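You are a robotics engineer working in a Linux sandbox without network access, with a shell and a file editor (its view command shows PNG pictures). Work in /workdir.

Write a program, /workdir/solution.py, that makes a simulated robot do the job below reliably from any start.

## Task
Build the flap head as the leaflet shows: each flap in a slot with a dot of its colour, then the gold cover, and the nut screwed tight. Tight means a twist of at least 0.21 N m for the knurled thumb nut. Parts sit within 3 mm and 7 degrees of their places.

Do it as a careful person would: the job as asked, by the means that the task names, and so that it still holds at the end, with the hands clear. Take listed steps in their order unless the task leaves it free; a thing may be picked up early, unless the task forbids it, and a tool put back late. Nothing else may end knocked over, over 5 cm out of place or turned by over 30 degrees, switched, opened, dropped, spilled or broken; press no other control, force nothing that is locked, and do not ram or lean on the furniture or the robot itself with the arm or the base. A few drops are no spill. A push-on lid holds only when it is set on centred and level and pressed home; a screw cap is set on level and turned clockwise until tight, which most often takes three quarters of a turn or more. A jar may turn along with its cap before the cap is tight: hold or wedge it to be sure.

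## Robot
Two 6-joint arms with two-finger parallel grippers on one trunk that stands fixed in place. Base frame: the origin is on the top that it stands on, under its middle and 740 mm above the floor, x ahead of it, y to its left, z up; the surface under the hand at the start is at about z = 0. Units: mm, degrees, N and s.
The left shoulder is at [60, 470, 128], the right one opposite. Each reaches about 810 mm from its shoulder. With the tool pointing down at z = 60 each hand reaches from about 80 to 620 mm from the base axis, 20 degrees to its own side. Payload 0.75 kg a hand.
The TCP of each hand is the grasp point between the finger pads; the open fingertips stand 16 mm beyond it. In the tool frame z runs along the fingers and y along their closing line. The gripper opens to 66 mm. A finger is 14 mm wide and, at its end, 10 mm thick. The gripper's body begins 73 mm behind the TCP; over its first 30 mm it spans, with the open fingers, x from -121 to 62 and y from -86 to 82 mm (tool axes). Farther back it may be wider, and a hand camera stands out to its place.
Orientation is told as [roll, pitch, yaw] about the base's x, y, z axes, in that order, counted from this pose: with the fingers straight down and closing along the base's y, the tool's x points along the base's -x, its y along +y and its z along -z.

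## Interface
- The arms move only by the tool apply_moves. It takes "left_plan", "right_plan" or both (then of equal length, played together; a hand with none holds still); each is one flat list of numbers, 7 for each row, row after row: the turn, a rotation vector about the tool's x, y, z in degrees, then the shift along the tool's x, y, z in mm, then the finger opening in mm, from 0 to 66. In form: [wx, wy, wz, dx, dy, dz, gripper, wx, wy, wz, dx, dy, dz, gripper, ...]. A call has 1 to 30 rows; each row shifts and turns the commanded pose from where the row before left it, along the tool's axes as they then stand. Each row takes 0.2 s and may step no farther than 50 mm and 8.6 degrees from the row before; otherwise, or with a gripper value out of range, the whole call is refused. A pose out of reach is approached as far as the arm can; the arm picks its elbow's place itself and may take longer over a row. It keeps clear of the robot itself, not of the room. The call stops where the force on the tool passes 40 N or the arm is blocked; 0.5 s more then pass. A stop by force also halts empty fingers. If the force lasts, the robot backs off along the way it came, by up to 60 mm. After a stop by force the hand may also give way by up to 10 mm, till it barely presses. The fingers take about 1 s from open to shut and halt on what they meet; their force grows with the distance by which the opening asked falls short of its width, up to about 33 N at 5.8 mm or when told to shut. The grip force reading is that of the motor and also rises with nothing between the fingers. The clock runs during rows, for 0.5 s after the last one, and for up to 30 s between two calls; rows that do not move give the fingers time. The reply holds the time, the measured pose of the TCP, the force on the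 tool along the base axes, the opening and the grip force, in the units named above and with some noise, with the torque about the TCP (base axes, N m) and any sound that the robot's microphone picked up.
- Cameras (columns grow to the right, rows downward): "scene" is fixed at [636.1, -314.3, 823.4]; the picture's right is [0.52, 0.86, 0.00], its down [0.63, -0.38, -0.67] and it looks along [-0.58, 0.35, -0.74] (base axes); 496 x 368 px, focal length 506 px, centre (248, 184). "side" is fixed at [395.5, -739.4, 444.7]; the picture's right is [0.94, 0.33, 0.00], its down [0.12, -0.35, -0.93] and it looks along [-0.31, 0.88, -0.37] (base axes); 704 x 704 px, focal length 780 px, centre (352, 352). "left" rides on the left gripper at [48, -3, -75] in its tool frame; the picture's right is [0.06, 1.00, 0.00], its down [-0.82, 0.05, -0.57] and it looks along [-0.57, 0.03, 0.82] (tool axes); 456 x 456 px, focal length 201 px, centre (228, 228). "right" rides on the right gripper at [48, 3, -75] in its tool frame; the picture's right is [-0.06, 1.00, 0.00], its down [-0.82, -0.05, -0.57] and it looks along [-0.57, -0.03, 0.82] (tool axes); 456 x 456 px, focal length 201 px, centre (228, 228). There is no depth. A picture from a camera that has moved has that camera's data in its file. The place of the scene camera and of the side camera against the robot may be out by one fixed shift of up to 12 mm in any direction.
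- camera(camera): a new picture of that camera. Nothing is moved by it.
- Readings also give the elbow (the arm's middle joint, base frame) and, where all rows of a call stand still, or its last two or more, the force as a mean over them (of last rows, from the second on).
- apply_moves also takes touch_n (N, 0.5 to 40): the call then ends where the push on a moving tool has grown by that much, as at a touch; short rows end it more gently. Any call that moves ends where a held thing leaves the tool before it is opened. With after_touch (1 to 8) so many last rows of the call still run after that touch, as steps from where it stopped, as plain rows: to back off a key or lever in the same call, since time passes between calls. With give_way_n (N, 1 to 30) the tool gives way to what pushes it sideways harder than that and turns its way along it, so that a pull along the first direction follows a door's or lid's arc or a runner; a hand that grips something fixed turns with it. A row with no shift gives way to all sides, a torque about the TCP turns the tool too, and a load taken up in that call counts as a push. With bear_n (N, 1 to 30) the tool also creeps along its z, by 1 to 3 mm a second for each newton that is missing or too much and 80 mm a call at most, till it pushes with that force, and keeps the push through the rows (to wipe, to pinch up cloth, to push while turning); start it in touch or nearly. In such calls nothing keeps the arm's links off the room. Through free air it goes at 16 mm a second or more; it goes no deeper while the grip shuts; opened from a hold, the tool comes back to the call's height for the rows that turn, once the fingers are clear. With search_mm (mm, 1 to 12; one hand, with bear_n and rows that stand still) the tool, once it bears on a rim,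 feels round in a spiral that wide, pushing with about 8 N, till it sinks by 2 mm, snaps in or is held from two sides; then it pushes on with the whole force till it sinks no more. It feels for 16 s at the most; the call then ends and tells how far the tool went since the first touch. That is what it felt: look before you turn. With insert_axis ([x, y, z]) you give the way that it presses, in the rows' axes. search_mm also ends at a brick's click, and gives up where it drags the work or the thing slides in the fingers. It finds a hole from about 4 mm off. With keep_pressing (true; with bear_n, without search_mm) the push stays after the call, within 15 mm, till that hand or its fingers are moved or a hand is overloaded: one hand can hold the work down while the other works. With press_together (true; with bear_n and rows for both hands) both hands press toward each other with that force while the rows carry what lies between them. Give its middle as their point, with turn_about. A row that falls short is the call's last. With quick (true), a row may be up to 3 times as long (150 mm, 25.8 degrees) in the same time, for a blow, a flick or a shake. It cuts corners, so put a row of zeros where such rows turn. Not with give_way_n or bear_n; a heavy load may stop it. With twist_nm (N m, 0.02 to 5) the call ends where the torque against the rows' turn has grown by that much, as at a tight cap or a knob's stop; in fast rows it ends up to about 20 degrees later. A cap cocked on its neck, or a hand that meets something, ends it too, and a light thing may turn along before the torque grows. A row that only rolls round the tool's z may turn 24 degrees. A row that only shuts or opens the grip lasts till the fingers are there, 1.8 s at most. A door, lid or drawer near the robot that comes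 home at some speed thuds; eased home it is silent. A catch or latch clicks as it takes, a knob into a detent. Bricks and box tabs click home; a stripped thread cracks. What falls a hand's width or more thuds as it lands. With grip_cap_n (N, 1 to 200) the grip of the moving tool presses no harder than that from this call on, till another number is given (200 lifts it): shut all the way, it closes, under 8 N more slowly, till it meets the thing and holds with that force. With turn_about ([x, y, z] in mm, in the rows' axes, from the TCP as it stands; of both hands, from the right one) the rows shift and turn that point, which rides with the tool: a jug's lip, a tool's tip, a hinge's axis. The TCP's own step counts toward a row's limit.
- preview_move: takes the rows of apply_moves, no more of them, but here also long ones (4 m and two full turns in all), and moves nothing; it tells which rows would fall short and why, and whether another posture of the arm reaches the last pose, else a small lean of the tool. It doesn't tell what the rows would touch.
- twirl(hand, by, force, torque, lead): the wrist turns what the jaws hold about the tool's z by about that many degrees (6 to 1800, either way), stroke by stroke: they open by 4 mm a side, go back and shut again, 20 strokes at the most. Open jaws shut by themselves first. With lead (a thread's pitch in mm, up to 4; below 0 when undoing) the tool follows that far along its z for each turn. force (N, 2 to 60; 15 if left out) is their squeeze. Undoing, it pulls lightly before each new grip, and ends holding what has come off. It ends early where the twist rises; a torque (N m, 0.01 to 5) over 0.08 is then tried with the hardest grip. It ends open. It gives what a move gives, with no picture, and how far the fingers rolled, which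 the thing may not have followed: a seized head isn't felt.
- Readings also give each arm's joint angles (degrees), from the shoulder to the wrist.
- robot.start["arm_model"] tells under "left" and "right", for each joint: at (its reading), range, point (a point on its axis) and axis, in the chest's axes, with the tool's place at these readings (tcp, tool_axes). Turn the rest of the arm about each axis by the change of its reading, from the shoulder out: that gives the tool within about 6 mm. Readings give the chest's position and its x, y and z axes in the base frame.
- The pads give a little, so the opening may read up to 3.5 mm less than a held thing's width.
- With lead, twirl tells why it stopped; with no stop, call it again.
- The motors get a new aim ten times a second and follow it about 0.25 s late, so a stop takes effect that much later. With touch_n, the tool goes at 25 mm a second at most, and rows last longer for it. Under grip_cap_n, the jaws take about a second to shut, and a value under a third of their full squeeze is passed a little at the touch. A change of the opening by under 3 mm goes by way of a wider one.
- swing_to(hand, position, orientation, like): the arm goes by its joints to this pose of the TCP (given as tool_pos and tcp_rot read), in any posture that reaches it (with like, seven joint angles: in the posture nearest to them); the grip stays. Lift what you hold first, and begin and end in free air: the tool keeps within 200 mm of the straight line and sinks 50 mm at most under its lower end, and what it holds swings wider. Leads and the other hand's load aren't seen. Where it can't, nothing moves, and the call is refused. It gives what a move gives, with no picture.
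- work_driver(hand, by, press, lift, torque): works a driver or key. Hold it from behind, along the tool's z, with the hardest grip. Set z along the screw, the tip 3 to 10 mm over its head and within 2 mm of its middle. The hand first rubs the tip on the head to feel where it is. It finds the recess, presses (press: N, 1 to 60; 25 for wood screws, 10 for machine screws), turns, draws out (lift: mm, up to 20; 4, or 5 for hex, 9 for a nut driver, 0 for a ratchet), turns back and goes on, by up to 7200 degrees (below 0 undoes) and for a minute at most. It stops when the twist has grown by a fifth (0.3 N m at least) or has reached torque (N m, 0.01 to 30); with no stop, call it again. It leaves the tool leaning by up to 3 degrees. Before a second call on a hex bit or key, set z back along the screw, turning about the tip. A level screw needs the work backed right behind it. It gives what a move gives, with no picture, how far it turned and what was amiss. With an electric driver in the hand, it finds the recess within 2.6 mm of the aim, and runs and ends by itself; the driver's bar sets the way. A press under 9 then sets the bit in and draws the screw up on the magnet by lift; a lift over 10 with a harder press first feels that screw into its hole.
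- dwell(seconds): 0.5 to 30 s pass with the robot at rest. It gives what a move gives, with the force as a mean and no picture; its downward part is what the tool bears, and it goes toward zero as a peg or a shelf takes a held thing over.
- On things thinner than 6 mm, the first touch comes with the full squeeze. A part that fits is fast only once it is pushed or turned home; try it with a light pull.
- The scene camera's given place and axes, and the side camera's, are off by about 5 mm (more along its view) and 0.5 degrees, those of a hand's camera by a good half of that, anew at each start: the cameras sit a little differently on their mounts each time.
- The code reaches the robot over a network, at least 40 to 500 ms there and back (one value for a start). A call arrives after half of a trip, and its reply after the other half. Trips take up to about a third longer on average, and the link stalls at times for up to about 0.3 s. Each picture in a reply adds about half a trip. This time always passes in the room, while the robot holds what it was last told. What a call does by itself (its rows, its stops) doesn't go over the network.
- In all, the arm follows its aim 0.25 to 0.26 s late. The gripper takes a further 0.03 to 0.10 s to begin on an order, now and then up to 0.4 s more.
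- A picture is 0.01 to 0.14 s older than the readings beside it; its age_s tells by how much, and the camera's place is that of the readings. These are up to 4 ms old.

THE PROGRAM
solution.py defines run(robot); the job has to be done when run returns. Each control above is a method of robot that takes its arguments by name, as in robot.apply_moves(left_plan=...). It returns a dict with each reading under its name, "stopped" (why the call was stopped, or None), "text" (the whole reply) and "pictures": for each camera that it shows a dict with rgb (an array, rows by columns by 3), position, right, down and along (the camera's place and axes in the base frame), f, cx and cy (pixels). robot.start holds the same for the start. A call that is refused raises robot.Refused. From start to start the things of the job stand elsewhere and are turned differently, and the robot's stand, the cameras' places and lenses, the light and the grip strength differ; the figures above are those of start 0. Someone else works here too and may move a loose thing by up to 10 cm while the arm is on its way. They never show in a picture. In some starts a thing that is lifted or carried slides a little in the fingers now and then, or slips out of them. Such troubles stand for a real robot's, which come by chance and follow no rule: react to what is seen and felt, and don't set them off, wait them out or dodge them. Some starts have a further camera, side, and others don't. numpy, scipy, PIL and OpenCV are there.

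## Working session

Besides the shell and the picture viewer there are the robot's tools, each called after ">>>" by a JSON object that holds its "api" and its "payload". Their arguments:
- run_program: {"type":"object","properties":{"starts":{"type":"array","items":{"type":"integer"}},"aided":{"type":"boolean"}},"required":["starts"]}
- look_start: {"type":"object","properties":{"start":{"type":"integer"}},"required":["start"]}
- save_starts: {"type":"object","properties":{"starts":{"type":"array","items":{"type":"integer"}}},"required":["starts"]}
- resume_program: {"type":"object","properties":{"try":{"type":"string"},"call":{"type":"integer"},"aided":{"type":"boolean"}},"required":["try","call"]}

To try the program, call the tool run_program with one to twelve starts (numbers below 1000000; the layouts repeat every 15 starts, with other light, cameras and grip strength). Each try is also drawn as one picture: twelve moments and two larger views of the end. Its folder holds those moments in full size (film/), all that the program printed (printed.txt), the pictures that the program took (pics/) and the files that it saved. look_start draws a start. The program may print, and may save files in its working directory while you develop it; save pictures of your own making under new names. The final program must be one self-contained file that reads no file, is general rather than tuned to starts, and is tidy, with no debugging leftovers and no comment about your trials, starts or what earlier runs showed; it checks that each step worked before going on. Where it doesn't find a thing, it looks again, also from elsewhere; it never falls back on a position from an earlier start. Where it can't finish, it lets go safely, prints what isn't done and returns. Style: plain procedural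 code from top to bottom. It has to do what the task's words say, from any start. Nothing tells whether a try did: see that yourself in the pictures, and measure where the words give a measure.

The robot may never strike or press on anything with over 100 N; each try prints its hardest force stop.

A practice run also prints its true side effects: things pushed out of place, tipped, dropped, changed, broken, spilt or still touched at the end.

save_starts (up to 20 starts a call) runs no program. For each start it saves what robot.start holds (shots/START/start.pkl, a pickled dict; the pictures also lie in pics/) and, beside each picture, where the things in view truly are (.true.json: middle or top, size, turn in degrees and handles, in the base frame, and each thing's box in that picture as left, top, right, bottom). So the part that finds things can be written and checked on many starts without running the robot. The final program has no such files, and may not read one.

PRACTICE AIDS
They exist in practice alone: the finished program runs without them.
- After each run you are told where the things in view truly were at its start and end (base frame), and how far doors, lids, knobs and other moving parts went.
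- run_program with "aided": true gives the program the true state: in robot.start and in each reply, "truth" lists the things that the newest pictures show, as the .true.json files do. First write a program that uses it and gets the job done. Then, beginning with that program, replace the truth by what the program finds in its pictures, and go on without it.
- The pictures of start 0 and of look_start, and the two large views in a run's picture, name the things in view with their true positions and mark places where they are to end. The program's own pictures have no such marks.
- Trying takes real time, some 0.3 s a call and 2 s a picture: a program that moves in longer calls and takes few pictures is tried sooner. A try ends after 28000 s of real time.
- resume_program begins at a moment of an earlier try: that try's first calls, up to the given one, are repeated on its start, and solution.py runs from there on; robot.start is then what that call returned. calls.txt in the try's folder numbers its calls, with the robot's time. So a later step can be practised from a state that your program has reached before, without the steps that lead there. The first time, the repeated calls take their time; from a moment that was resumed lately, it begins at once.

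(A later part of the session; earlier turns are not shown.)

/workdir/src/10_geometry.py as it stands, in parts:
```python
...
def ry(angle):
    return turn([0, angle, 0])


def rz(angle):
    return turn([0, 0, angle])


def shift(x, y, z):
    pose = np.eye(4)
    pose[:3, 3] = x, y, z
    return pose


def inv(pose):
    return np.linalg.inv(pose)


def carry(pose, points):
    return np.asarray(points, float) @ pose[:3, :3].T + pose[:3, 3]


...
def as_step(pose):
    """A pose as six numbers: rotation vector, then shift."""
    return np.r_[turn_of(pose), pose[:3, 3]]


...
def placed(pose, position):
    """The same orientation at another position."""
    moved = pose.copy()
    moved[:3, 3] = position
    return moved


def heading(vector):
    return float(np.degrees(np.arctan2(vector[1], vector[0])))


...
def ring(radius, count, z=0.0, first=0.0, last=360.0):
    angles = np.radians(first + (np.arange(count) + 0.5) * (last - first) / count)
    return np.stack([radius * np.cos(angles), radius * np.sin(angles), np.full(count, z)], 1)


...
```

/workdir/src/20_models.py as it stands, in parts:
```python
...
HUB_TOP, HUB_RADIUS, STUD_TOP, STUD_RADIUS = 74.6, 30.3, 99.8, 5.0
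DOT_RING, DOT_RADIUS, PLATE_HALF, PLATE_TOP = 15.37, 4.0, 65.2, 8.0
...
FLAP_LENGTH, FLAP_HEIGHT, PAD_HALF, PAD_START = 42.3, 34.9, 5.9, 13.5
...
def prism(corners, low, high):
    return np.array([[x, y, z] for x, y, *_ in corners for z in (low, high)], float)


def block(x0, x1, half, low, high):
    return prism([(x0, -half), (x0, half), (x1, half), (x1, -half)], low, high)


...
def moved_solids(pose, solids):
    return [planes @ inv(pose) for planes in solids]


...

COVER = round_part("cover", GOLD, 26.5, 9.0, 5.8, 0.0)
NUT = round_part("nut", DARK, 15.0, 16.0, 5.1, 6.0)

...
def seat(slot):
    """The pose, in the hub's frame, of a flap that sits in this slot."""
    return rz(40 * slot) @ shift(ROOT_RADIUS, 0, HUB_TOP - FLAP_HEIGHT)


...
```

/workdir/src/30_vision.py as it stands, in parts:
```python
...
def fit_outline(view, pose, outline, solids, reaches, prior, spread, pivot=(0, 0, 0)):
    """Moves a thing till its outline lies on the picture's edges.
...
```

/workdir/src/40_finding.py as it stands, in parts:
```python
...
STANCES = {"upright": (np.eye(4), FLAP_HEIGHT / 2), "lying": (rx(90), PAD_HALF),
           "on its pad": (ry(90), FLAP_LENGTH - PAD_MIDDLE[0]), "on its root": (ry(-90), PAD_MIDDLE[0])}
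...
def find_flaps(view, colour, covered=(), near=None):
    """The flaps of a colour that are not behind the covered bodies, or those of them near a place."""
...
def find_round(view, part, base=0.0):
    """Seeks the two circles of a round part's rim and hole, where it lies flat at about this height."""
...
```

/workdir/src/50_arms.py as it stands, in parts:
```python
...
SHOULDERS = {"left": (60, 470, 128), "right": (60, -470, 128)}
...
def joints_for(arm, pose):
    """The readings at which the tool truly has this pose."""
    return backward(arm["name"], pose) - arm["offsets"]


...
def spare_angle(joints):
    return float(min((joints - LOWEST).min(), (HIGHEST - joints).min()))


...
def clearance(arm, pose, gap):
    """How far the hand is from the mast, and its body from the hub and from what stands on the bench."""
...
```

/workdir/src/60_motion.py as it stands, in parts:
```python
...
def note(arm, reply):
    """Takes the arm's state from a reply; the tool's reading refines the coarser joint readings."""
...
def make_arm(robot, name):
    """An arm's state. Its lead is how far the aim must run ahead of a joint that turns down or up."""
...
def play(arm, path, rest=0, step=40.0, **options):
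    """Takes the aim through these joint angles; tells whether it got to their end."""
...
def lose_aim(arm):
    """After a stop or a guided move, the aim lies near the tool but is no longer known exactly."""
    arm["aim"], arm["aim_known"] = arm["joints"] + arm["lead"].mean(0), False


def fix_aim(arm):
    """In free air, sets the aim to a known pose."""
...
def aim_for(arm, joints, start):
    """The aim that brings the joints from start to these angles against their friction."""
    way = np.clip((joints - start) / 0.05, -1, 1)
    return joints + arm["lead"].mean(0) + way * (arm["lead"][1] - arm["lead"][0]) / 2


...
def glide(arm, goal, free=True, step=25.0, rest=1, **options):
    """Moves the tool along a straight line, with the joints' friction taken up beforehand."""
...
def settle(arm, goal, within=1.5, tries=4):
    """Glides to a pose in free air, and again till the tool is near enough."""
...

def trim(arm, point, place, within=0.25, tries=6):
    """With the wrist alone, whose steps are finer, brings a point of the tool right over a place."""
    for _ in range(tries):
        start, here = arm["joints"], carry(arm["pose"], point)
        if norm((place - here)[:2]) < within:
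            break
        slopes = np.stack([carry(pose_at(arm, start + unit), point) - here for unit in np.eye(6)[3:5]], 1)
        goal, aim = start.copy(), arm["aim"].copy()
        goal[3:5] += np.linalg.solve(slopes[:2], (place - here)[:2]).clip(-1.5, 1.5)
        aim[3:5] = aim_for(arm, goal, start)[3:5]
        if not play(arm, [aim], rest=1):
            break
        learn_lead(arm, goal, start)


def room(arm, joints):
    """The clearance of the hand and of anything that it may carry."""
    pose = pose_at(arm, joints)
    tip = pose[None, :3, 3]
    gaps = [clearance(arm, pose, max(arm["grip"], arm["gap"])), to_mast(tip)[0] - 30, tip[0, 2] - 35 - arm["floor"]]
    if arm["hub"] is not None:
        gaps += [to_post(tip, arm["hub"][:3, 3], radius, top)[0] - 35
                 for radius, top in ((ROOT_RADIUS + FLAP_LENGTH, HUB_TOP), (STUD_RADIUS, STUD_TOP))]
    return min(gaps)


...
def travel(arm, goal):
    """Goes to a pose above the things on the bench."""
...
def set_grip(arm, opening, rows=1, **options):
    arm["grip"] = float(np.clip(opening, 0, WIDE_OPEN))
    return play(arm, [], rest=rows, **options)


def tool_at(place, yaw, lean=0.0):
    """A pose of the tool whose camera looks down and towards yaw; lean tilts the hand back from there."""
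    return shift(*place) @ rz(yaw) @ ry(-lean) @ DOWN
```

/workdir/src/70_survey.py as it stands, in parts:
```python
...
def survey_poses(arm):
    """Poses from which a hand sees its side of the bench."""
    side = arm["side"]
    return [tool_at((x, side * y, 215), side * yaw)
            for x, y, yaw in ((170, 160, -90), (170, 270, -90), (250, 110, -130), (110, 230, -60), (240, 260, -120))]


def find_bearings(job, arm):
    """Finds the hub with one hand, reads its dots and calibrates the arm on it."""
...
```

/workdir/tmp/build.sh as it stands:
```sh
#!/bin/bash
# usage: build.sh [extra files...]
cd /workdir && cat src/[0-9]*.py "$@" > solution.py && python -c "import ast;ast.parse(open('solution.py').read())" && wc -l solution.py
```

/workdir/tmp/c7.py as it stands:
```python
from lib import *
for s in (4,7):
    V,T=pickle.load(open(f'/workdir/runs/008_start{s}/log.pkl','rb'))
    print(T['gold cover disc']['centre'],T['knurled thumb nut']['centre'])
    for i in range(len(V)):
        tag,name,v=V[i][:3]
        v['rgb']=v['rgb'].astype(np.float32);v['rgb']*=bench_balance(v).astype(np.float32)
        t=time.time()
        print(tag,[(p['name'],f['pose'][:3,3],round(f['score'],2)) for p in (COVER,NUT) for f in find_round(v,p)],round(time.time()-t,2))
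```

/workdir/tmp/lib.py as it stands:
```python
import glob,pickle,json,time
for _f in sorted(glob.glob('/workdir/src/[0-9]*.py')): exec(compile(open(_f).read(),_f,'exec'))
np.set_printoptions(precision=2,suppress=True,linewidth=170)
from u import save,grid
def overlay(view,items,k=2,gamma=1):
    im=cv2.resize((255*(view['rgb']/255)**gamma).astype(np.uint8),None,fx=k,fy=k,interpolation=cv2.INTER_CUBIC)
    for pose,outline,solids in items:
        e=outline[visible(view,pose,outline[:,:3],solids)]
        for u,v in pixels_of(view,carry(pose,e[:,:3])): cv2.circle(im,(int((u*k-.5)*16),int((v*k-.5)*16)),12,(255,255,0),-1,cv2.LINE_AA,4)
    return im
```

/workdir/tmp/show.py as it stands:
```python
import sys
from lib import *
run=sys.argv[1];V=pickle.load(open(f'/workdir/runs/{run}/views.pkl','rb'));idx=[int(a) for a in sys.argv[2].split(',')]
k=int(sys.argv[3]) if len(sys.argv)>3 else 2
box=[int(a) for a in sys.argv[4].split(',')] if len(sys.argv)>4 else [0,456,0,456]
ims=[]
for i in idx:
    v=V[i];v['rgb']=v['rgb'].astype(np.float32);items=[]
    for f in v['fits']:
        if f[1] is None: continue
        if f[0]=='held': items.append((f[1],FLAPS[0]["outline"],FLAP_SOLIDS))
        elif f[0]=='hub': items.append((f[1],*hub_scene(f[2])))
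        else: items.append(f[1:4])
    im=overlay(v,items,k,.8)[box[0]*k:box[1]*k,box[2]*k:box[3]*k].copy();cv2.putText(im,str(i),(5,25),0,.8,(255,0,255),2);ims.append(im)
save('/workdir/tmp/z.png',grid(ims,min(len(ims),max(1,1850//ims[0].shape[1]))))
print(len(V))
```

```bash
cd /workdir && sed -i 's/GOLD, 26.5, 9.0, 5.8, 0.0/GOLD, 28.0, 9.0, 6.1, 0.0/; s/DARK, 15.0, 16.0, 5.1, 6.0/DARK, 16.0, 16.0, 5.45, 6.0/' src/20_models.py && (cd tmp; python c7.py | grep low) && python - <<'EOF'
p='src/60_motion.py';s=open(p).read()
a=s.index('def trim(');b=s.index('def room(')
s=s[:a]+'''def land(arm, goal, drop):
    """Comes down on a pose from above in one even move, the same each time, so that its miss repeats."""
    top, middle, end = (joints_for(arm, shift(0, 0, up) @ goal) for up in (drop + 9, drop, 0))
    way = np.where(end >= middle, 1, -1)
    way[0] = 1
    top = top - way * [0.6, 0, 0, 0.6, 0, 0.6]
    clear = joints_for(arm, shift(0, 0, max(goal[2, 3] + drop - arm["pose"][2, 3], 2)) @ arm["pose"])
    lead = aim_for(arm, end, top) - end
    return play(arm, [aim_for(arm, clear, arm["joints"]), aim_for(arm, top, clear)]
                + [middle + (end - middle) * k / 4 + lead for k in range(5)], rest=1)


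def guided(arm, control, **options):
    """Runs one of the robot's own guided moves and returns why it stopped."""
    note(arm, getattr(arm["robot"], control)(**options))
    lose_aim(arm)
    return arm["reply"]["stopped"] or ""


def feel_for_hole(arm, force):
    down = arm["pose"][:3, :3].T @ [0, 0, -1]
    return guided(arm, "apply_moves", **{arm["name"] + "_plan": [0, 0, 0, 0, 0, 0, arm["grip"]] * 3},
                  bear_n=force, search_mm=4, insert_axis=down.tolist())


def rise(arm, height):
    """Goes straight up to this height, and takes up a known aim there."""
    if arm["pose"][2, 3] < height - 2:
        glide(arm, placed(arm["pose"], [*arm["pose"][:2, 3], height]), arm["aim_known"])
    if not arm["aim_known"]:
        fix_aim(arm)


'''+s[b:]
open(p,'w').write(s)
EOF
git init -q 2>/dev/null; cp src/80_flaps.py tmp/old_80_flaps.py
cat > src/75_handling.py <<'EOF'


# ---------------------------------------------------------------- picking parts up and setting them in

def hardship(arm, poses, gap):
    """How badly these poses of the tool suit the arm; 1 or more where one of them cannot be taken."""
    worst = 0.0
    for pose in poses:
        joints = joints_for(arm, pose)
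        worst = max(worst, np.exp(-(clearance(arm, pose, gap) - 6) / 6), np.exp(-(joints[2] - 24) / 7),
                    np.exp(-(spare_angle(joints - [0, 0, joints[2] - 90, 0, 0, 0]) + 1) / 2))
    return worst


def middle_of(thing):
    return carry(thing["pose"], thing["part"]["middle"])


def levelled(thing):
    """A thing's pose as it rests exactly in its stance, about its middle."""
    tilt = STANCES[thing["stance"]][0]
    flat = thing["pose"] @ inv(tilt)
    return shift(*middle_of(thing)) @ rz(heading(flat[:, 0])) @ tilt @ shift(*-thing["part"]["middle"])


def seated_bodies(job, arm):
    """The hub and the flaps in it, as bodies that cover a part of a picture."""
    bodies = [prism(ring(HUB_RADIUS + 7, 12), PLATE_TOP + 20, HUB_TOP + 2)]
    bodies += [carry(seat(slot), block(0, FLAP_LENGTH + 4, PAD_HALF + 4, -3, FLAP_HEIGHT + 3))
               for slot in job["filled"]]
    return [carry(arm["hub"], body) for body in bodies]


def find_part(job, arm, view, part):
    if part is COVER or part is NUT:
        return find_round(view, part)
    return find_flaps(view, part["kind"], seated_bodies(job, arm))


def see_held(arm, view, part, held):
    """The pose on the tool of the part that it holds, or None if no such part is seen."""
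    pivot = inv(held)[:3, 3]
    best, best_share = None, 0.5
    for dx, dz, tip in [(dx, dz, tip) for tip in (0, -8, 8, -18, 18) for dz in (0, -4, -9, 4) for dx in (0, -4, 4)]:
        guess = arm["pose"] @ held @ shift(*pivot) @ ry(tip) @ shift(*(np.array([dx, 0, dz]) - pivot))
        pose, share = fit_outline(view, guess, part["outline"], part["solids"], [7, 5, 3, 2, 2], guess,
                                  [0.7, 4, 0.7, 2, 0.5, 2], pivot)
        if share > best_share:
            best, best_share = inv(arm["pose"]) @ pose, share
        if best_share > 0.8:
            break
    return best


def holds(arm, width):
    return -5 < arm["gap"] - width < 3


def pick(arm, thing, grasp, opening, width):
    """Picks a thing up, watching it on the way down. Returns its pose on the tool, or None."""
    part, tilt = thing["part"], STANCES[thing["stance"]][0][:3, :3]
    arm["grip"] = opening
    travel(arm, shift(0, 0, 85) @ levelled(thing) @ grasp)
    for up, within in ((45, 8), (24, 3), (0, 1.5)):
        settle(arm, shift(0, 0, up) @ levelled(thing) @ grasp, within)
        pose, share = fit_outline(look(arm), thing["pose"], part["outline"], part["solids"], [9, 6, 4, 3, 2],
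                                  levelled(thing), np.r_[np.abs(tilt.T @ [1, 1, 3]), 3, 3, 3], part["middle"])
        log("   pick", up, round(share, 2), as_step(inv(thing["pose"]) @ pose))
        if share < 0.55:
            rise(arm, 125)
            return None
        thing["pose"] = pose
    held = inv(arm["pose"]) @ thing["pose"]
    set_grip(arm, 0, 2)
    log("   gap", arm["gap"], arm["reply"][arm["name"] + "_grasp_force"], as_step(grasp @ held))
    rise(arm, 125)
    centred = shift(0, -carry(held, part["middle"])[1], 0) @ held
    seen = see_held(arm, look(arm), part, centred) if holds(arm, width) else None
    log("   held", None if seen is None else as_step(inv(centred) @ seen))
    return seen


def see_both(job, arm, part, held):
    """Updates the hub from a new picture and returns the held part's pose on the tool, or None."""
    view = look(arm)
    held = see_held(arm, view, part, held) if holds(arm, part["width"]) else None
    if held is not None:
        view["hidden_by"] = view["hidden_by"] + moved_solids(arm["pose"] @ held, part["solids"])
        hub, share = fit_hub(job, view, arm["hub"])
        log("   hub", round(share, 2), as_step(shift(0, 0, -HUB_TOP) @ inv(arm["hub"]) @ hub @ shift(0, 0, HUB_TOP)))
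        if share > 0.5:
            arm["hub"] = hub
    return held


def offset(arm, held, place):
    """Where the held part is, along the base's axes, from a place that is given in the hub's frame."""
    return (arm["pose"] @ held)[:3, 3] - (arm["hub"] @ place)[:3, 3]


def enter(job, arm, part, held, mouth):
    """Brings the held part a little way in past the pose, in the hub's frame, at which it meets its rim.

    Returns its pose on the tool, or None if it was lost or would not go in.
    """
    for _ in range(3):
        settle(arm, arm["hub"] @ shift(0, 0, 14) @ mouth @ inv(held), 2.5)
        held = see_both(job, arm, part, held)
        if held is None:
            return None
        fix = np.zeros(3)
        for attempt in range(4):
            if attempt < 3:
                land(arm, shift(*fix) @ arm["hub"] @ shift(0, 0, -6.5) @ mouth @ inv(held), 17)
            else:
                feel_for_hole(arm, 10)
            miss = offset(arm, held, mouth)
            log("   land", attempt, miss, arm["reply"][arm["name"] + "_ft_force"], arm["reply"]["stopped"])
            if not holds(arm, part["width"]):
                return None
            if miss[2] < -2.5:
                return held
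            fix[:2] -= 0.7 * miss[:2].clip(-4, 4)
        rise(arm, arm["pose"][2, 3] + 16)
    return None


def push_home(arm, held, home):
    """Pushes the held part down to its place in the hub's frame; tells whether it got there."""
    for beyond in (3, 6, 9):
        glide(arm, arm["hub"] @ shift(0, 0, -beyond) @ home @ inv(held), False, 7)
        log("   home", offset(arm, held, home), arm["reply"][arm["name"] + "_ft_force"], arm["reply"]["stopped"])
        if offset(arm, held, home)[2] < 1.2:
            return True
    return False
EOF
cat > src/80_flaps.py <<'EOF'


# ---------------------------------------------------------------- the flaps

def flap_grasp(lean):
    """The tool's pose in a flap's frame: on the pad, far enough out for the fingers to clear the hub."""
    depth, sin, cos = 5 - 0.13 * max(lean - 15, 0), np.sin(np.radians(lean)), np.cos(np.radians(lean))
    back = (depth + 11.8 * sin) / (cos - 0.288 * sin)
    return tool_at((12.5 + (11.8 + 0.288 * back) * cos + back * sin, 0, FLAP_HEIGHT - depth), 0, lean)


def best_lean(arm, flap, slot):
    """The lean that suits both the place where a flap stands and its slot, and how hard the two are then."""
    options = []
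    for lean in range(-15, 36, 5):
        grasp = flap_grasp(lean)
        hard = max(hardship(arm, [shift(0, 0, up) @ flap @ grasp for up in (0, 45, 110)], 30),
                   hardship(arm, [shift(0, 0, up) @ arm["hub"] @ seat(slot) @ grasp for up in (0, 30, 65)], 20))
        options.append((hard + ((lean - 10) / 60) ** 2, hard, lean))
    return min(options)[1:]


def seek(job, arm, part):
    for pose in survey_poses(arm):
        travel(arm, pose)
        things = find_part(job, arm, look(arm), part)
        if things:
            return things
    return []


def insert_flap(job, arm, part, held, slot):
    mouth = shift(0, 0, FLAP_HEIGHT) @ seat(slot)
    travel(arm, arm["hub"] @ shift(0, 0, 35) @ mouth @ inv(held))
    held = see_both(job, arm, part, held)
    if held is not None:
        held = enter(job, arm, part, held, mouth)
    if held is None or not push_home(arm, held, seat(slot)):
        return False
    set_grip(arm, 21, 2)
    rise(arm, 135)
    return True
EOF
cat > tmp/dev.py <<'EOF'


import pickle
np.set_printoptions(precision=2,suppress=True,linewidth=170)
VIEWS=[]
def log(*a): print(*a)
_look=look
def look(arm):
    v=_look(arm)
    VIEWS.append({'rgb':v['rgb'].clip(0,255).astype(np.uint8),**{k:v[k] for k in ('camera','f','centre','fingers','hidden_by')},'tool':arm['pose'],'hub':arm['hub'],'gap':arm['gap'],'name':arm['name'],'joints':arm['joints'],'fits':[],'clock':arm['reply']['clock']})
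    v['n']=len(VIEWS)-1
    print('      [view %d t=%.0f]'%(v['n'],arm['reply']['clock']),end='')
    return v
_see_held=see_held
def see_held(arm,view,part,held):
    r=_see_held(arm,view,part,held)
    VIEWS[view['n']]['fits'].append(('held',None if r is None else arm['pose']@r,part['outline'],part['solids']))
    return r
_fit_hub=fit_hub
def fit_hub(job,view,guess,*a):
    r=_fit_hub(job,view,guess,*a)
    VIEWS[view['n']]['fits'].append(('hub',r[0],list(job['filled'])))
    return r
def dump(): pickle.dump(VIEWS,open('views.pkl','wb'))
EOF
sed -i "/if f\[0\]=='held'/d; s/elif f\[0\]=='hub'/if f[0]=='hub'/" tmp/show.py
cat > tmp/x5.py <<'EOF'

def round_yaw(arm,place,ups,gap):
    away=heading(place-SHOULDERS[arm['name']])
    return min(range(-180,180,15),key=lambda y:hardship(arm,[tool_at(place+[0,0,u],away+y) for u in ups],gap)+(y/400)**2)+away
def fetch(job,arm,part,z,opening):
    for k in range(3):
        t=seek(job,arm,part)[0]
        yaw=round_yaw(arm,t['pose'][:3,3],(z,z+100),opening)
        t['pose']=t['pose']@rz(yaw-heading(t['pose'][:,0]))
        print(part['name'],t['pose'][:3,3],t['score'],yaw)
        held=pick(arm,t,tool_at((0,0,z),0),opening,part['width'])
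        if held is not None: return held
def run(robot):
    arms={n:make_arm(robot,n) for n in ('left','right')}
    job={'arms':arms,'filled':[],'turn':None,'readings':[]}
    arm=arms['left']
    try:
        print(find_bearings(job,arm),arm['offsets'],as_step(arm['hub']),job['colours'])
        yaw=round_yaw(arm,arm['hub'][:3,3],(95,160),66)-heading(arm['hub'][:,0])
        mouth=shift(0,0,STUD_TOP)@rz(yaw)
        held=fetch(job,arm,COVER,19.5,66)
        travel(arm,arm['hub']@mouth@shift(35,0,28)@inv(held))
        held=see_both(job,arm,COVER,held)
        held=enter(job,arm,COVER,held,mouth)
        print(push_home(arm,held,shift(0,0,HUB_TOP)@rz(yaw)))
        set_grip(arm,66,2);rise(arm,150);look(arm)
        held=fetch(job,arm,NUT,22,48)
        travel(arm,arm['hub']@mouth@shift(25,0,28)@inv(held))
        held=see_both(job,arm,NUT,held)
        settle(arm, arm["hub"] @ shift(0, 0, 14) @ mouth @ inv(held), 2.5)
        held=see_both(job,arm,NUT,held)
        fix=np.zeros(3)
        for k in range(3):
            land(arm, shift(*fix) @ arm["hub"] @ shift(0, 0, -6.5) @ mouth @ inv(held), 17)
            miss=offset(arm,held,mouth);print('land',miss,arm['reply']['left_ft_force'],arm['reply']['text'].split('clock')[0]);fix[:2]-=.7*miss[:2]
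            look(arm)
            if miss[2]<-2.5: break
    finally: dump()
EOF
tmp/build.sh tmp/dev.py tmp/x5.py
```

```text
flaplow [] 0.54
gold cover disclow [('cover', array([138.05, 198.32,  -2.31]), 0.87), ('nut', array([ 20.63, 208.07,  -1.94]), 0.9)] 0.6
knurled thumb nutlow [] 0.45
flaplow [] 0.38
gold cover disclow [('cover', array([   4.26, -253.75,    1.08]), 0.87), ('nut', array([ 149.85, -248.87,    0.98]), 0.86)] 0.49
knurled thumb nutlow [('cover', array([  -0.3 , -254.84,   -1.1 ]), 0.98), ('nut', array([ 145.62, -251.32,    1.15]), 0.9)] 0.64
1221 solution.py
```

>>> {"api": "run_program", "payload": {"starts": [0]}}

```text
start 0: the program ran to its end; ended at 65 s after 51 calls; force stops 0; side effects: flap nut is still touched; picture: runs/012_start0/film.png
truly, at the start (base frame, mm): red abrasive flap middle [70.0, -176.0, 26.0], turned -175.0 degrees; green abrasive flap middle [137.0, -217.0, 26.0], turned -175.0 degrees; blue abrasive flap middle [6.0, -181.0, 26.0], turned -175.0 degrees; red abrasive flap middle [130.0, -125.0, 26.0], turned -175.0 degrees; green abrasive flap middle [66.0, -130.0, 26.0], turned -175.0 degrees; blue abrasive flap middle [73.0, -222.0, 26.0], turned -175.0 degrees; red abrasive flap middle [10.0, -227.0, 26.0], turned -175.0 degrees; green abrasive flap middle [2.0, -135.0, 26.0], turned -175.0 degrees; blue abrasive flap middle [134.0, -171.0, 26.0], turned -175.0 degrees; gold cover disc middle [174.0, 181.0, 5.0], turned 63.0 degrees; knurled thumb nut middle [56.0, 106.0, 8.0], turned 79.0 degrees; sample clevis pin middle [155.0, 630.0, 38.0], turned 110.0 degrees; black pin block middle [155.0, 630.0, 9.0], turned 86.0 degrees; cream flap holder middle [70.0, -176.0, 8.0],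 turned 95.0 degrees
truly, at the end (base frame, mm): red abrasive flap middle [70.0, -176.0, 26.0], turned -175.0 degrees; green abrasive flap middle [137.0, -217.0, 26.0], turned -175.0 degrees; blue abrasive flap middle [6.0, -181.0, 26.0], turned -175.0 degrees; red abrasive flap middle [130.0, -125.0, 26.0], turned -175.0 degrees; green abrasive flap middle [66.0, -130.0, 26.0], turned -175.0 degrees; blue abrasive flap middle [73.0, -222.0, 26.0], turned -175.0 degrees; red abrasive flap middle [10.0, -227.0, 26.0], turned -175.0 degrees; green abrasive flap middle [2.0, -135.0, 26.0], turned -175.0 degrees; blue abrasive flap middle [134.0, -171.0, 26.0], turned -175.0 degrees; gold cover disc middle [155.0, 20.0, 81.0], turned 39.0 degrees; knurled thumb nut middle [155.0, 21.0, 106.0], turned 76.0 degrees; cream flap holder middle [70.0, -176.0, 8.0], turned 95.0 degrees; leaflet middle [-196.0, -62.0, 133.0], turned 100.0 degrees
      [view 0 t=4]      [view 1 t=7]      [view 2 t=10]      [view 3 t=14]True [ 0.    0.29  0.25  1.48  1.49 -0.08] [  0.     0.     2.88 155.04  21.48   0.  ] [0, 1, 2, 0, 1, 2, 0, 1, 2]
      [view 4 t=17]cover [170.61 182.63  -4.86] 1.0 -53.94881782698447
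      [view 5 t=21]   pick 45 0.9 [-0.44 -0.73 -0.   -0.02 -0.21  2.34]
      [view 6 t=22]   pick 24 0.89 [ 0.11 -0.37  0.    0.09  0.07 -0.09]
      [view 7 t=24]   pick 0 0.87 [ 0.23 -0.11 -0.   -0.39 -0.38  0.33]
   gap 54.7 32.7 [-0.02 -1.38 -0.06  0.38  0.31  0.75]
      [view 8 t=27]   held [-0.36 -0.44  0.    0.37 -0.15 -0.05]
      [view 9 t=30]   hub 0.99 [-0.24 -0.06  0.02 -3.18 -0.15 -0.72]
      [view 10 t=34]   hub 0.97 [0.1  0.05 0.05 1.48 0.73 0.62]
   land 0 [ 1.17 -1.45 -4.03] [-0.5, -2.4, 4.7] None
   home [-0.18 -0.83 -0.78] [1.6, -4.5, 9.0] None
True
      [view 11 t=44]      [view 12 t=45]nut [ 55.41 101.79  -2.6 ] 0.8351648351648353 -75.7145350409687
      [view 13 t=49]   pick 45 0.98 [-0.24  0.02  0.   -5.74 -1.6   1.56]
      [view 14 t=50]   pick 24 0.88 [-0.08 -0.15  0.01 -0.09  0.22 -0.11]
      [view 15 t=52]   pick 0 0.86 [ 0.17  0.13  0.01 -0.24 -0.1   0.23]
   gap 30.7 33.3 [ 0.08  0.17  0.09  1.   -0.   -0.4 ]
      [view 16 t=56]   held [ 0.04  0.59  0.    0.48 -0.02  1.05]
      [view 17 t=59]   hub 0.36 [ 0.35  0.26  0.03 -0.86 -1.11 -0.31]
      [view 18 t=62]   hub 0.44 [-0.02  0.21 -0.04  0.06 -0.38 -0.14]
land [ 0.78 -1.05 -3.7 ] [-0.7, -2.1, 3.9] 
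      [view 19 t=64]
```

```bash
cd /workdir/tmp && python show.py 012_start0 7,9,10,11,15,17,18,19 2 60,290,113,343; tail -5 ../runs/012_start0/calls.txt | cut -c1-200
```

```text
20
47 60.3 s apply_moves
48 61.5 s apply_moves
49 61.5 s camera
50 64.4 s apply_moves
51 64.5 s camera
```

View /workdir/tmp/z.png

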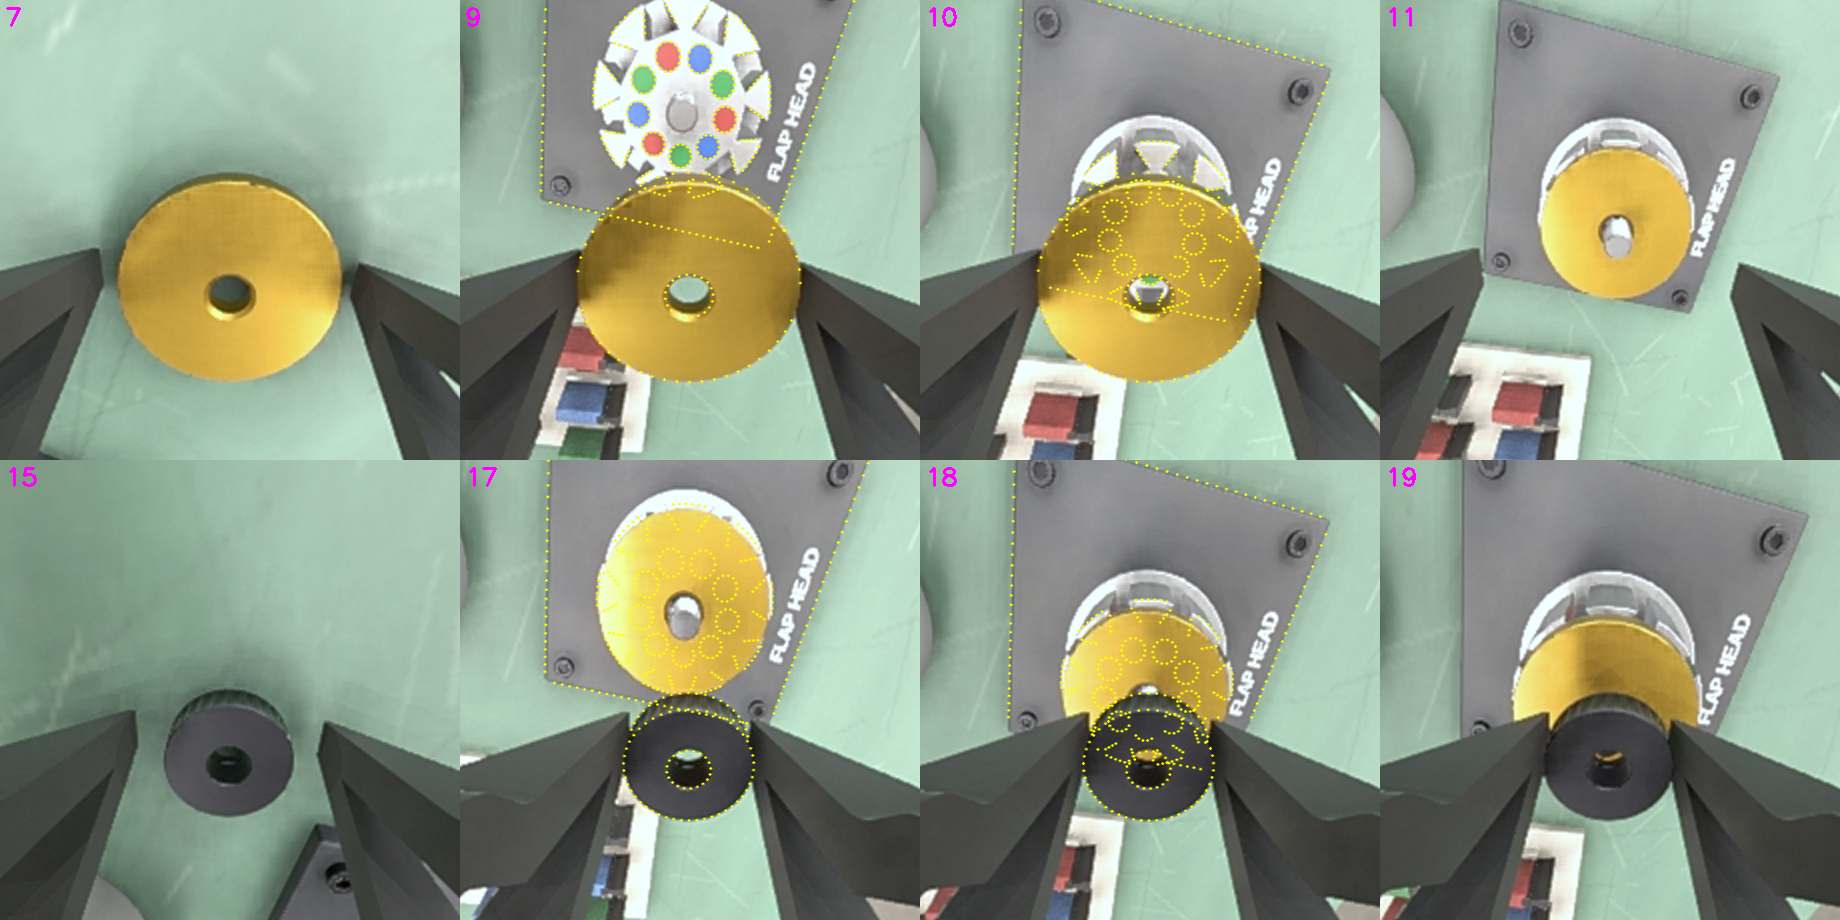

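View /workdir/runs/012_start0/film.png

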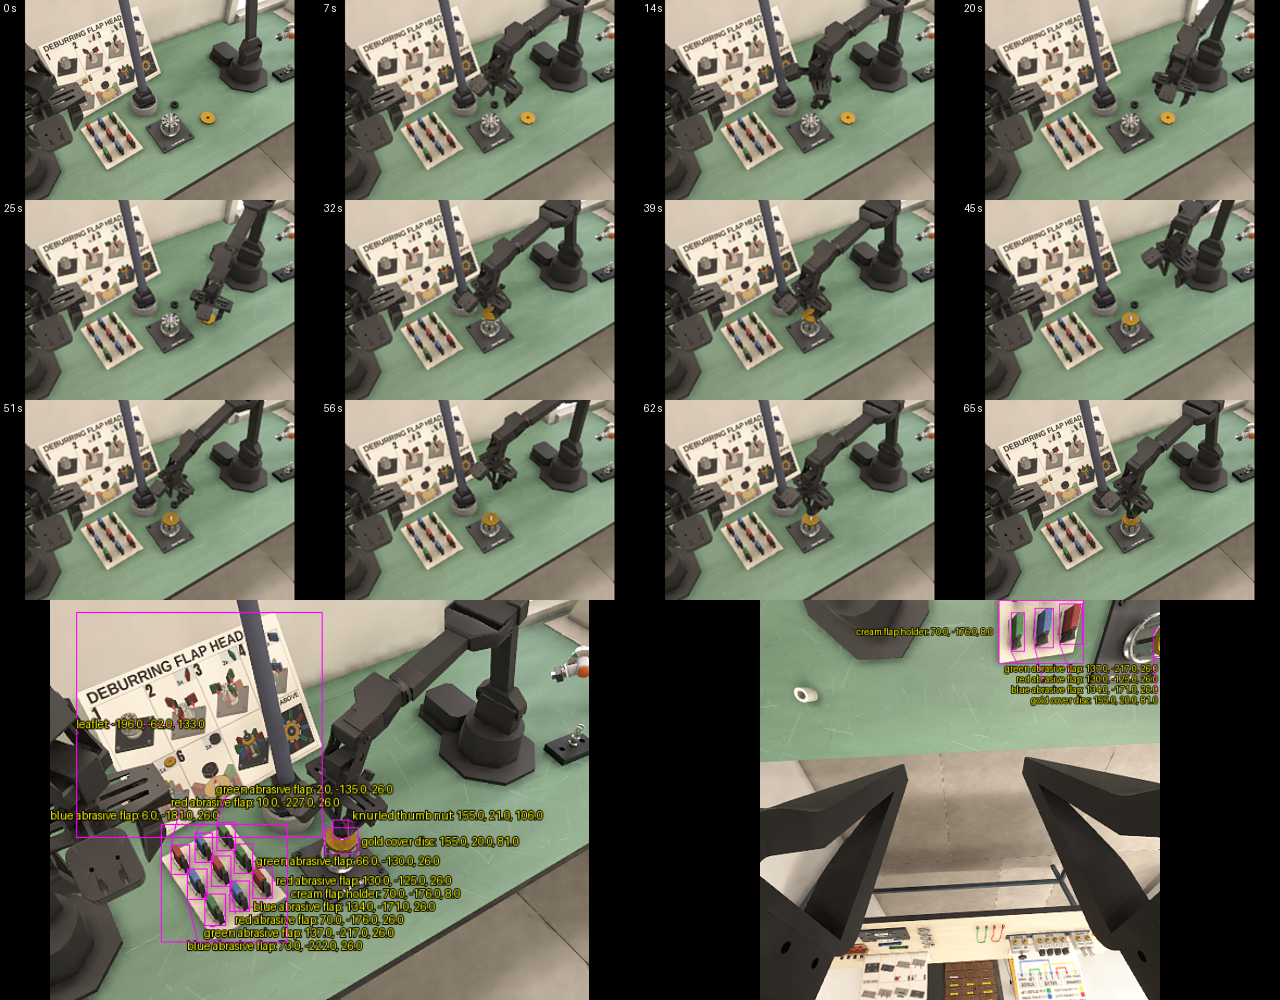

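```bash
cd /workdir && cat > solution.py <<'EOF'
import numpy as np
def run(robot):
    def show(tag,r): print(tag,r['clock'],r['left_tool_pos'],r['left_tcp_rot'],'F',r['left_ft_force'],'T',r['left_ft_torque'],'gap',r['left_finger_gap'],'q6',r['left_joint angles'][6],r['text'].split('clock')[0])
    show('start',robot.start)
    show('bear',robot.apply_moves(left_plan=[0,0,0,0,0,0,0]*8,bear_n=5))
    for k in range(2):
        show('turn',robot.apply_moves(left_plan=[0,0,10,0,0,0,0]*6,bear_n=5,twist_nm=0.3))
    robot.camera(camera='left')
    show('twirl',robot.twirl(hand='left',by=360,force=20,torque=0.3,lead=1.5))
    robot.camera(camera='left')
EOF
```

```text
(no output)
```

>>> {"api": "resume_program", "payload": {"try": "runs/012_start0", "call": 50}}

```text
start 0: the program ran to its end; ended at 138 s after 6 calls; force stops 0; side effects: none; picture: runs/013_start0/film.png
truly, at the start (base frame, mm): red abrasive flap middle [70.0, -176.0, 26.0], turned -175.0 degrees; green abrasive flap middle [137.0, -217.0, 26.0], turned -175.0 degrees; blue abrasive flap middle [6.0, -181.0, 26.0], turned -175.0 degrees; red abrasive flap middle [130.0, -125.0, 26.0], turned -175.0 degrees; green abrasive flap middle [66.0, -130.0, 26.0], turned -175.0 degrees; blue abrasive flap middle [73.0, -222.0, 26.0], turned -175.0 degrees; red abrasive flap middle [10.0, -227.0, 26.0], turned -175.0 degrees; green abrasive flap middle [2.0, -135.0, 26.0], turned -175.0 degrees; blue abrasive flap middle [134.0, -171.0, 26.0], turned -175.0 degrees; gold cover disc middle [174.0, 181.0, 5.0], turned 63.0 degrees; knurled thumb nut middle [56.0, 106.0, 8.0], turned 79.0 degrees; sample clevis pin middle [155.0, 630.0, 38.0], turned 110.0 degrees; black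 pin block middle [155.0, 630.0, 9.0], turned 86.0 degrees; cream flap holder middle [70.0, -176.0, 8.0], turned 95.0 degrees
truly, at the end (base frame, mm): red abrasive flap middle [70.0, -176.0, 26.0], turned -175.0 degrees; green abrasive flap middle [137.0, -217.0, 26.0], turned -175.0 degrees; blue abrasive flap middle [6.0, -181.0, 26.0], turned -175.0 degrees; red abrasive flap middle [130.0, -125.0, 26.0], turned -175.0 degrees; green abrasive flap middle [66.0, -130.0, 26.0], turned -175.0 degrees; blue abrasive flap middle [73.0, -222.0, 26.0], turned -175.0 degrees; red abrasive flap middle [10.0, -227.0, 26.0], turned -175.0 degrees; green abrasive flap middle [2.0, -135.0, 26.0], turned -175.0 degrees; blue abrasive flap middle [134.0, -171.0, 26.0], turned -175.0 degrees; gold cover disc middle [155.0, 20.0, 81.0], turned 39.0 degrees; knurled thumb nut middle [155.0, 20.0, 101.0], turned 138.0 degrees; cream flap holder middle [70.0, -176.0, 8.0], turned 95.0 degrees; leaflet middle [-196.0, -62.0, 133.0], turned 100.0 degrees
start 62.9 [150.0, 15.9, 121.4] [-1.6, -3.5, -77.7] F [-0.9, -2.4, 3.8] T [0.1, -0.02, 0.06] gap 30.9 q6 -0.1 
bear 65.0 [150.0, 14.9, 117.3] [-1.7, -3.6, -77.7] F [-1.1, -1.1, 6.3] T [0.09, -0.04, 0.04] gap 30.9 q6 -0.2 
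turn 66.8 [150.4, 14.7, 116.8] [2.3, -3.5, -137.2] F [-0.3, -0.1, 7.8] T [0.41, 0.27, 0.1] gap 30.9 q6 -59.7 
turn 68.6 [150.5, 14.0, 116.6] [4.3, 0.4, 162.9] F [-1.5, -0.2, 6.1] T [0.07, 0.03, 0.08] gap 30.9 q6 -119.6 
twirl 138.3 [150.8, 12.8, 117.6] [2.8, 2.6, 133.3] F [-0.2, 1.1, 1.4] T [0.0, -0.01, 0.1] gap 65.7 q6 -148.7
```

```bash
cd /workdir && cat runs/013_start0/calls.txt | tail -7; ls runs/013_start0/pics runs/013_start0/film; cat > solution.py <<'EOF'
import numpy as np
def run(robot):
    def show(tag,r): print(tag,r['clock'],r['left_tool_pos'],r['left_tcp_rot'],'F',r['left_ft_force'],'T',r['left_ft_torque'],'gap',r['left_finger_gap'],'q6',r['left_joint angles'][6],r['stopped'],[t for t in r['text'].split('\n') if not t.startswith(('left_','right_','chest','clock'))])
    show('bear',robot.apply_moves(left_plan=[0,0,0,0,0,0,0]*8,bear_n=5))
    show('turn',robot.apply_moves(left_plan=[0,0,15,0,0,0,0]*10,bear_n=5,twist_nm=0.3))
    for k in range(7):
        robot.apply_moves(left_plan=[0,0,0,0,0,0,42])
        show('back',robot.apply_moves(left_plan=[0,0,-20,0,0,0,42]*15))
        robot.apply_moves(left_plan=[0,0,0,0,0,0,0])
        r=robot.apply_moves(left_plan=[0,0,10,0,0,0,0]*30,bear_n=5,twist_nm=0.3)
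        show('turn',r)
        if r['stopped']: break
    robot.camera(camera='left')
EOF
```

```text
50 62.9 s apply_moves
51 65.0 s apply_moves
52 66.8 s apply_moves
53 68.6 s apply_moves
54 68.7 s camera
55 138.3 s twirl
56 138.4 s camera
runs/013_start0/film:
00_0s.png
01_7s.png
02_14s.png
03_25s.png
04_31s.png
05_38s.png
06_45s.png
07_50s.png
08_57s.png
09_69s.png
10_138s.png
11_138s.png

runs/013_start0/pics:
066_left.json
066_left.png
069_left.json
069_left.png
```

>>> {"api": "resume_program", "payload": {"try": "runs/012_start0", "call": 50}}

```text
start 0: the program ran to its end; ended at 87 s after 11 calls; force stops 0; side effects: flap cover is still touched; flap nut is still touched; picture: runs/014_start0/film.png
truly, at the start (base frame, mm): red abrasive flap middle [70.0, -176.0, 26.0], turned -175.0 degrees; green abrasive flap middle [137.0, -217.0, 26.0], turned -175.0 degrees; blue abrasive flap middle [6.0, -181.0, 26.0], turned -175.0 degrees; red abrasive flap middle [130.0, -125.0, 26.0], turned -175.0 degrees; green abrasive flap middle [66.0, -130.0, 26.0], turned -175.0 degrees; blue abrasive flap middle [73.0, -222.0, 26.0], turned -175.0 degrees; red abrasive flap middle [10.0, -227.0, 26.0], turned -175.0 degrees; green abrasive flap middle [2.0, -135.0, 26.0], turned -175.0 degrees; blue abrasive flap middle [134.0, -171.0, 26.0], turned -175.0 degrees; gold cover disc middle [174.0, 181.0, 5.0], turned 63.0 degrees; knurled thumb nut middle [56.0, 106.0, 8.0], turned 79.0 degrees; sample clevis pin middle [155.0, 630.0, 38.0], turned 110.0 degrees; black pin block middle [155.0, 630.0, 9.0], turned 86.0 degrees; cream flap holder middle [70.0, -176.0, 8.0], turned 95.0 degrees
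truly, at the end (base frame, mm): red abrasive flap middle [70.0, -176.0, 26.0], turned -175.0 degrees; green abrasive flap middle [137.0, -217.0, 26.0], turned -175.0 degrees; blue abrasive flap middle [6.0, -181.0, 26.0], turned -175.0 degrees; red abrasive flap middle [130.0, -125.0, 26.0], turned -175.0 degrees; green abrasive flap middle [66.0, -130.0, 26.0], turned -175.0 degrees; blue abrasive flap middle [73.0, -222.0, 26.0], turned -175.0 degrees; red abrasive flap middle [10.0, -227.0, 26.0], turned -175.0 degrees; green abrasive flap middle [2.0, -135.0, 26.0], turned -175.0 degrees; blue abrasive flap middle [134.0, -171.0, 26.0], turned -175.0 degrees; gold cover disc middle [155.0, 20.0, 80.0], turned -158.0 degrees; knurled thumb nut middle [155.0, 20.0, 100.0], turned 15.0 degrees; cream flap holder middle [70.0, -176.0, 8.0], turned 95.0 degrees; leaflet middle [-196.0, -62.0, 133.0], turned 100.0 degrees
bear 65.0 [150.0, 14.9, 117.3] [-1.7, -3.6, -77.7] F [-1.1, -1.1, 6.3] T [0.09, -0.04, 0.04] gap 30.9 q6 -0.2 None ["left joints allow a turn about the tool's z of: [170.0, -170.0]"]
turn 67.6 [150.3, 13.7, 116.3] [3.7, 2.5, 132.8] F [-0.1, -3.1, 9.5] T [0.2, 0.1, 0.09] gap 30.9 q6 -149.8 None ["left joints allow a turn about the tool's z of: [20.0, -320.0]"]
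back 72.2 [151.1, 17.6, 107.4] [0.0, 3.2, 71.9] F [-0.3, 1.2, 1.4] T [0.02, 0.08, -0.07] gap 42.0 q6 149.3 None ["left joints allow a turn about the tool's z of: [320.0, -20.0]"]
turn 79.8 [147.8, 16.3, 104.9] [3.3, 1.7, 133.0] F [-2.4, 4.1, 8.2] T [-0.21, 0.22, 0.15] gap 29.4 q6 -149.5 None ["left joints allow a turn about the tool's z of: [20.0, -320.0]"]
back 84.3 [157.3, 18.9, 104.2] [-0.3, 3.2, 72.2] F [1.1, -0.5, 10.9] T [0.21, 0.17, -0.23] gap 42.0 q6 148.9 None ["left joints allow a turn about the tool's z of: [320.0, -20.0]"]
turn 87.2 [154.4, 18.4, 104.4] [-1.5, 3.1, 47.4] F [0.9, -1.2, -0.1] T [0.07, 0.05, -0.26] gap 30.0 q6 124.2 stopped in row 4 (left hand): the torque grew by the amount asked; the commanded pose is now the measured one ["left joints allow a turn about the tool's z of: [300.0, -50.0]", 'stopped in row 4 (left hand): the torque grew by the amount asked; the commanded pose is now the measured one']
```

```bash
cd /workdir && cat > tmp/x6.py <<'EOF'

def run(robot):
    arm={"robot": robot, "name": 'left', "side": 1, "offsets": np.array([0,.29,.25,1.48,1.49,-.08]),
           "grip": 0, "hub": shift(155,21,0), "floor": 45.0, "aim_known": False,
           "lead": np.array([[-0.3, -1.9, -0.8, -0.1, -0.3, -0.3], [0.3, -0.5, -0.2, 0.1, 0.1, 0.3]])}
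    note(arm,robot.start); lose_aim(arm); fix_aim(arm)
    def show(tag): r=arm['reply'];print(tag,r['clock'],arm['pose'][:3,3],'F',r['left_ft_force'],'T',r['left_ft_torque'],'gap',r['left_finger_gap'],'q6',round(arm['joints'][5],1),round(arm['aim'][5],1),(r['stopped'] or '')[:60])
    show('start')
    def aim(z,q6,way=None):
        j=joints_for(arm,tool_at((155.3,20.5,z),-76)); j=j+arm['lead'].mean(0); j[5]=q6; return j
    glide(arm,tool_at((155.3,20.5,112),-76),False);show('down')
    a=arm['aim'].copy();a[5]=160;play(arm,[a],1);show('turn')
    for k in range(9):
        glide(arm,shift(0,0,1)@arm['pose'],False) if k==0 else None
        set_grip(arm,48)
        if not arm['aim_known']: fix_aim(arm)
        play(arm,[aim(109.5,arm['aim'][5]),aim(109.5,-160)],1);show('back')
        set_grip(arm,0)
        if k<5:
            ok=play(arm,[aim(108.5,160)],1,twist_nm=.15);show('turn')
        else:
            for q in range(-140,161,20):
                ok=play(arm,[arm['aim']+(aim(108.5,q)-arm['aim'])*i/5 for i in range(1,6)],0,twist_nm=.15);show(' slow')
                if not ok: break
        if not ok: break
    for k in range(10):
        a=arm['aim'].copy();a[5]+=1.5;play(arm,[a],3);show('  more')
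        if arm['reply']['left_ft_torque'][2]>0.45: break
    print(arm['reply']['text'][-400:])
    set_grip(arm,48);rise(arm,150)
    robot.camera(camera='left')
EOF
tmp/build.sh tmp/dev.py tmp/x6.py
```

```text
1214 solution.py
```

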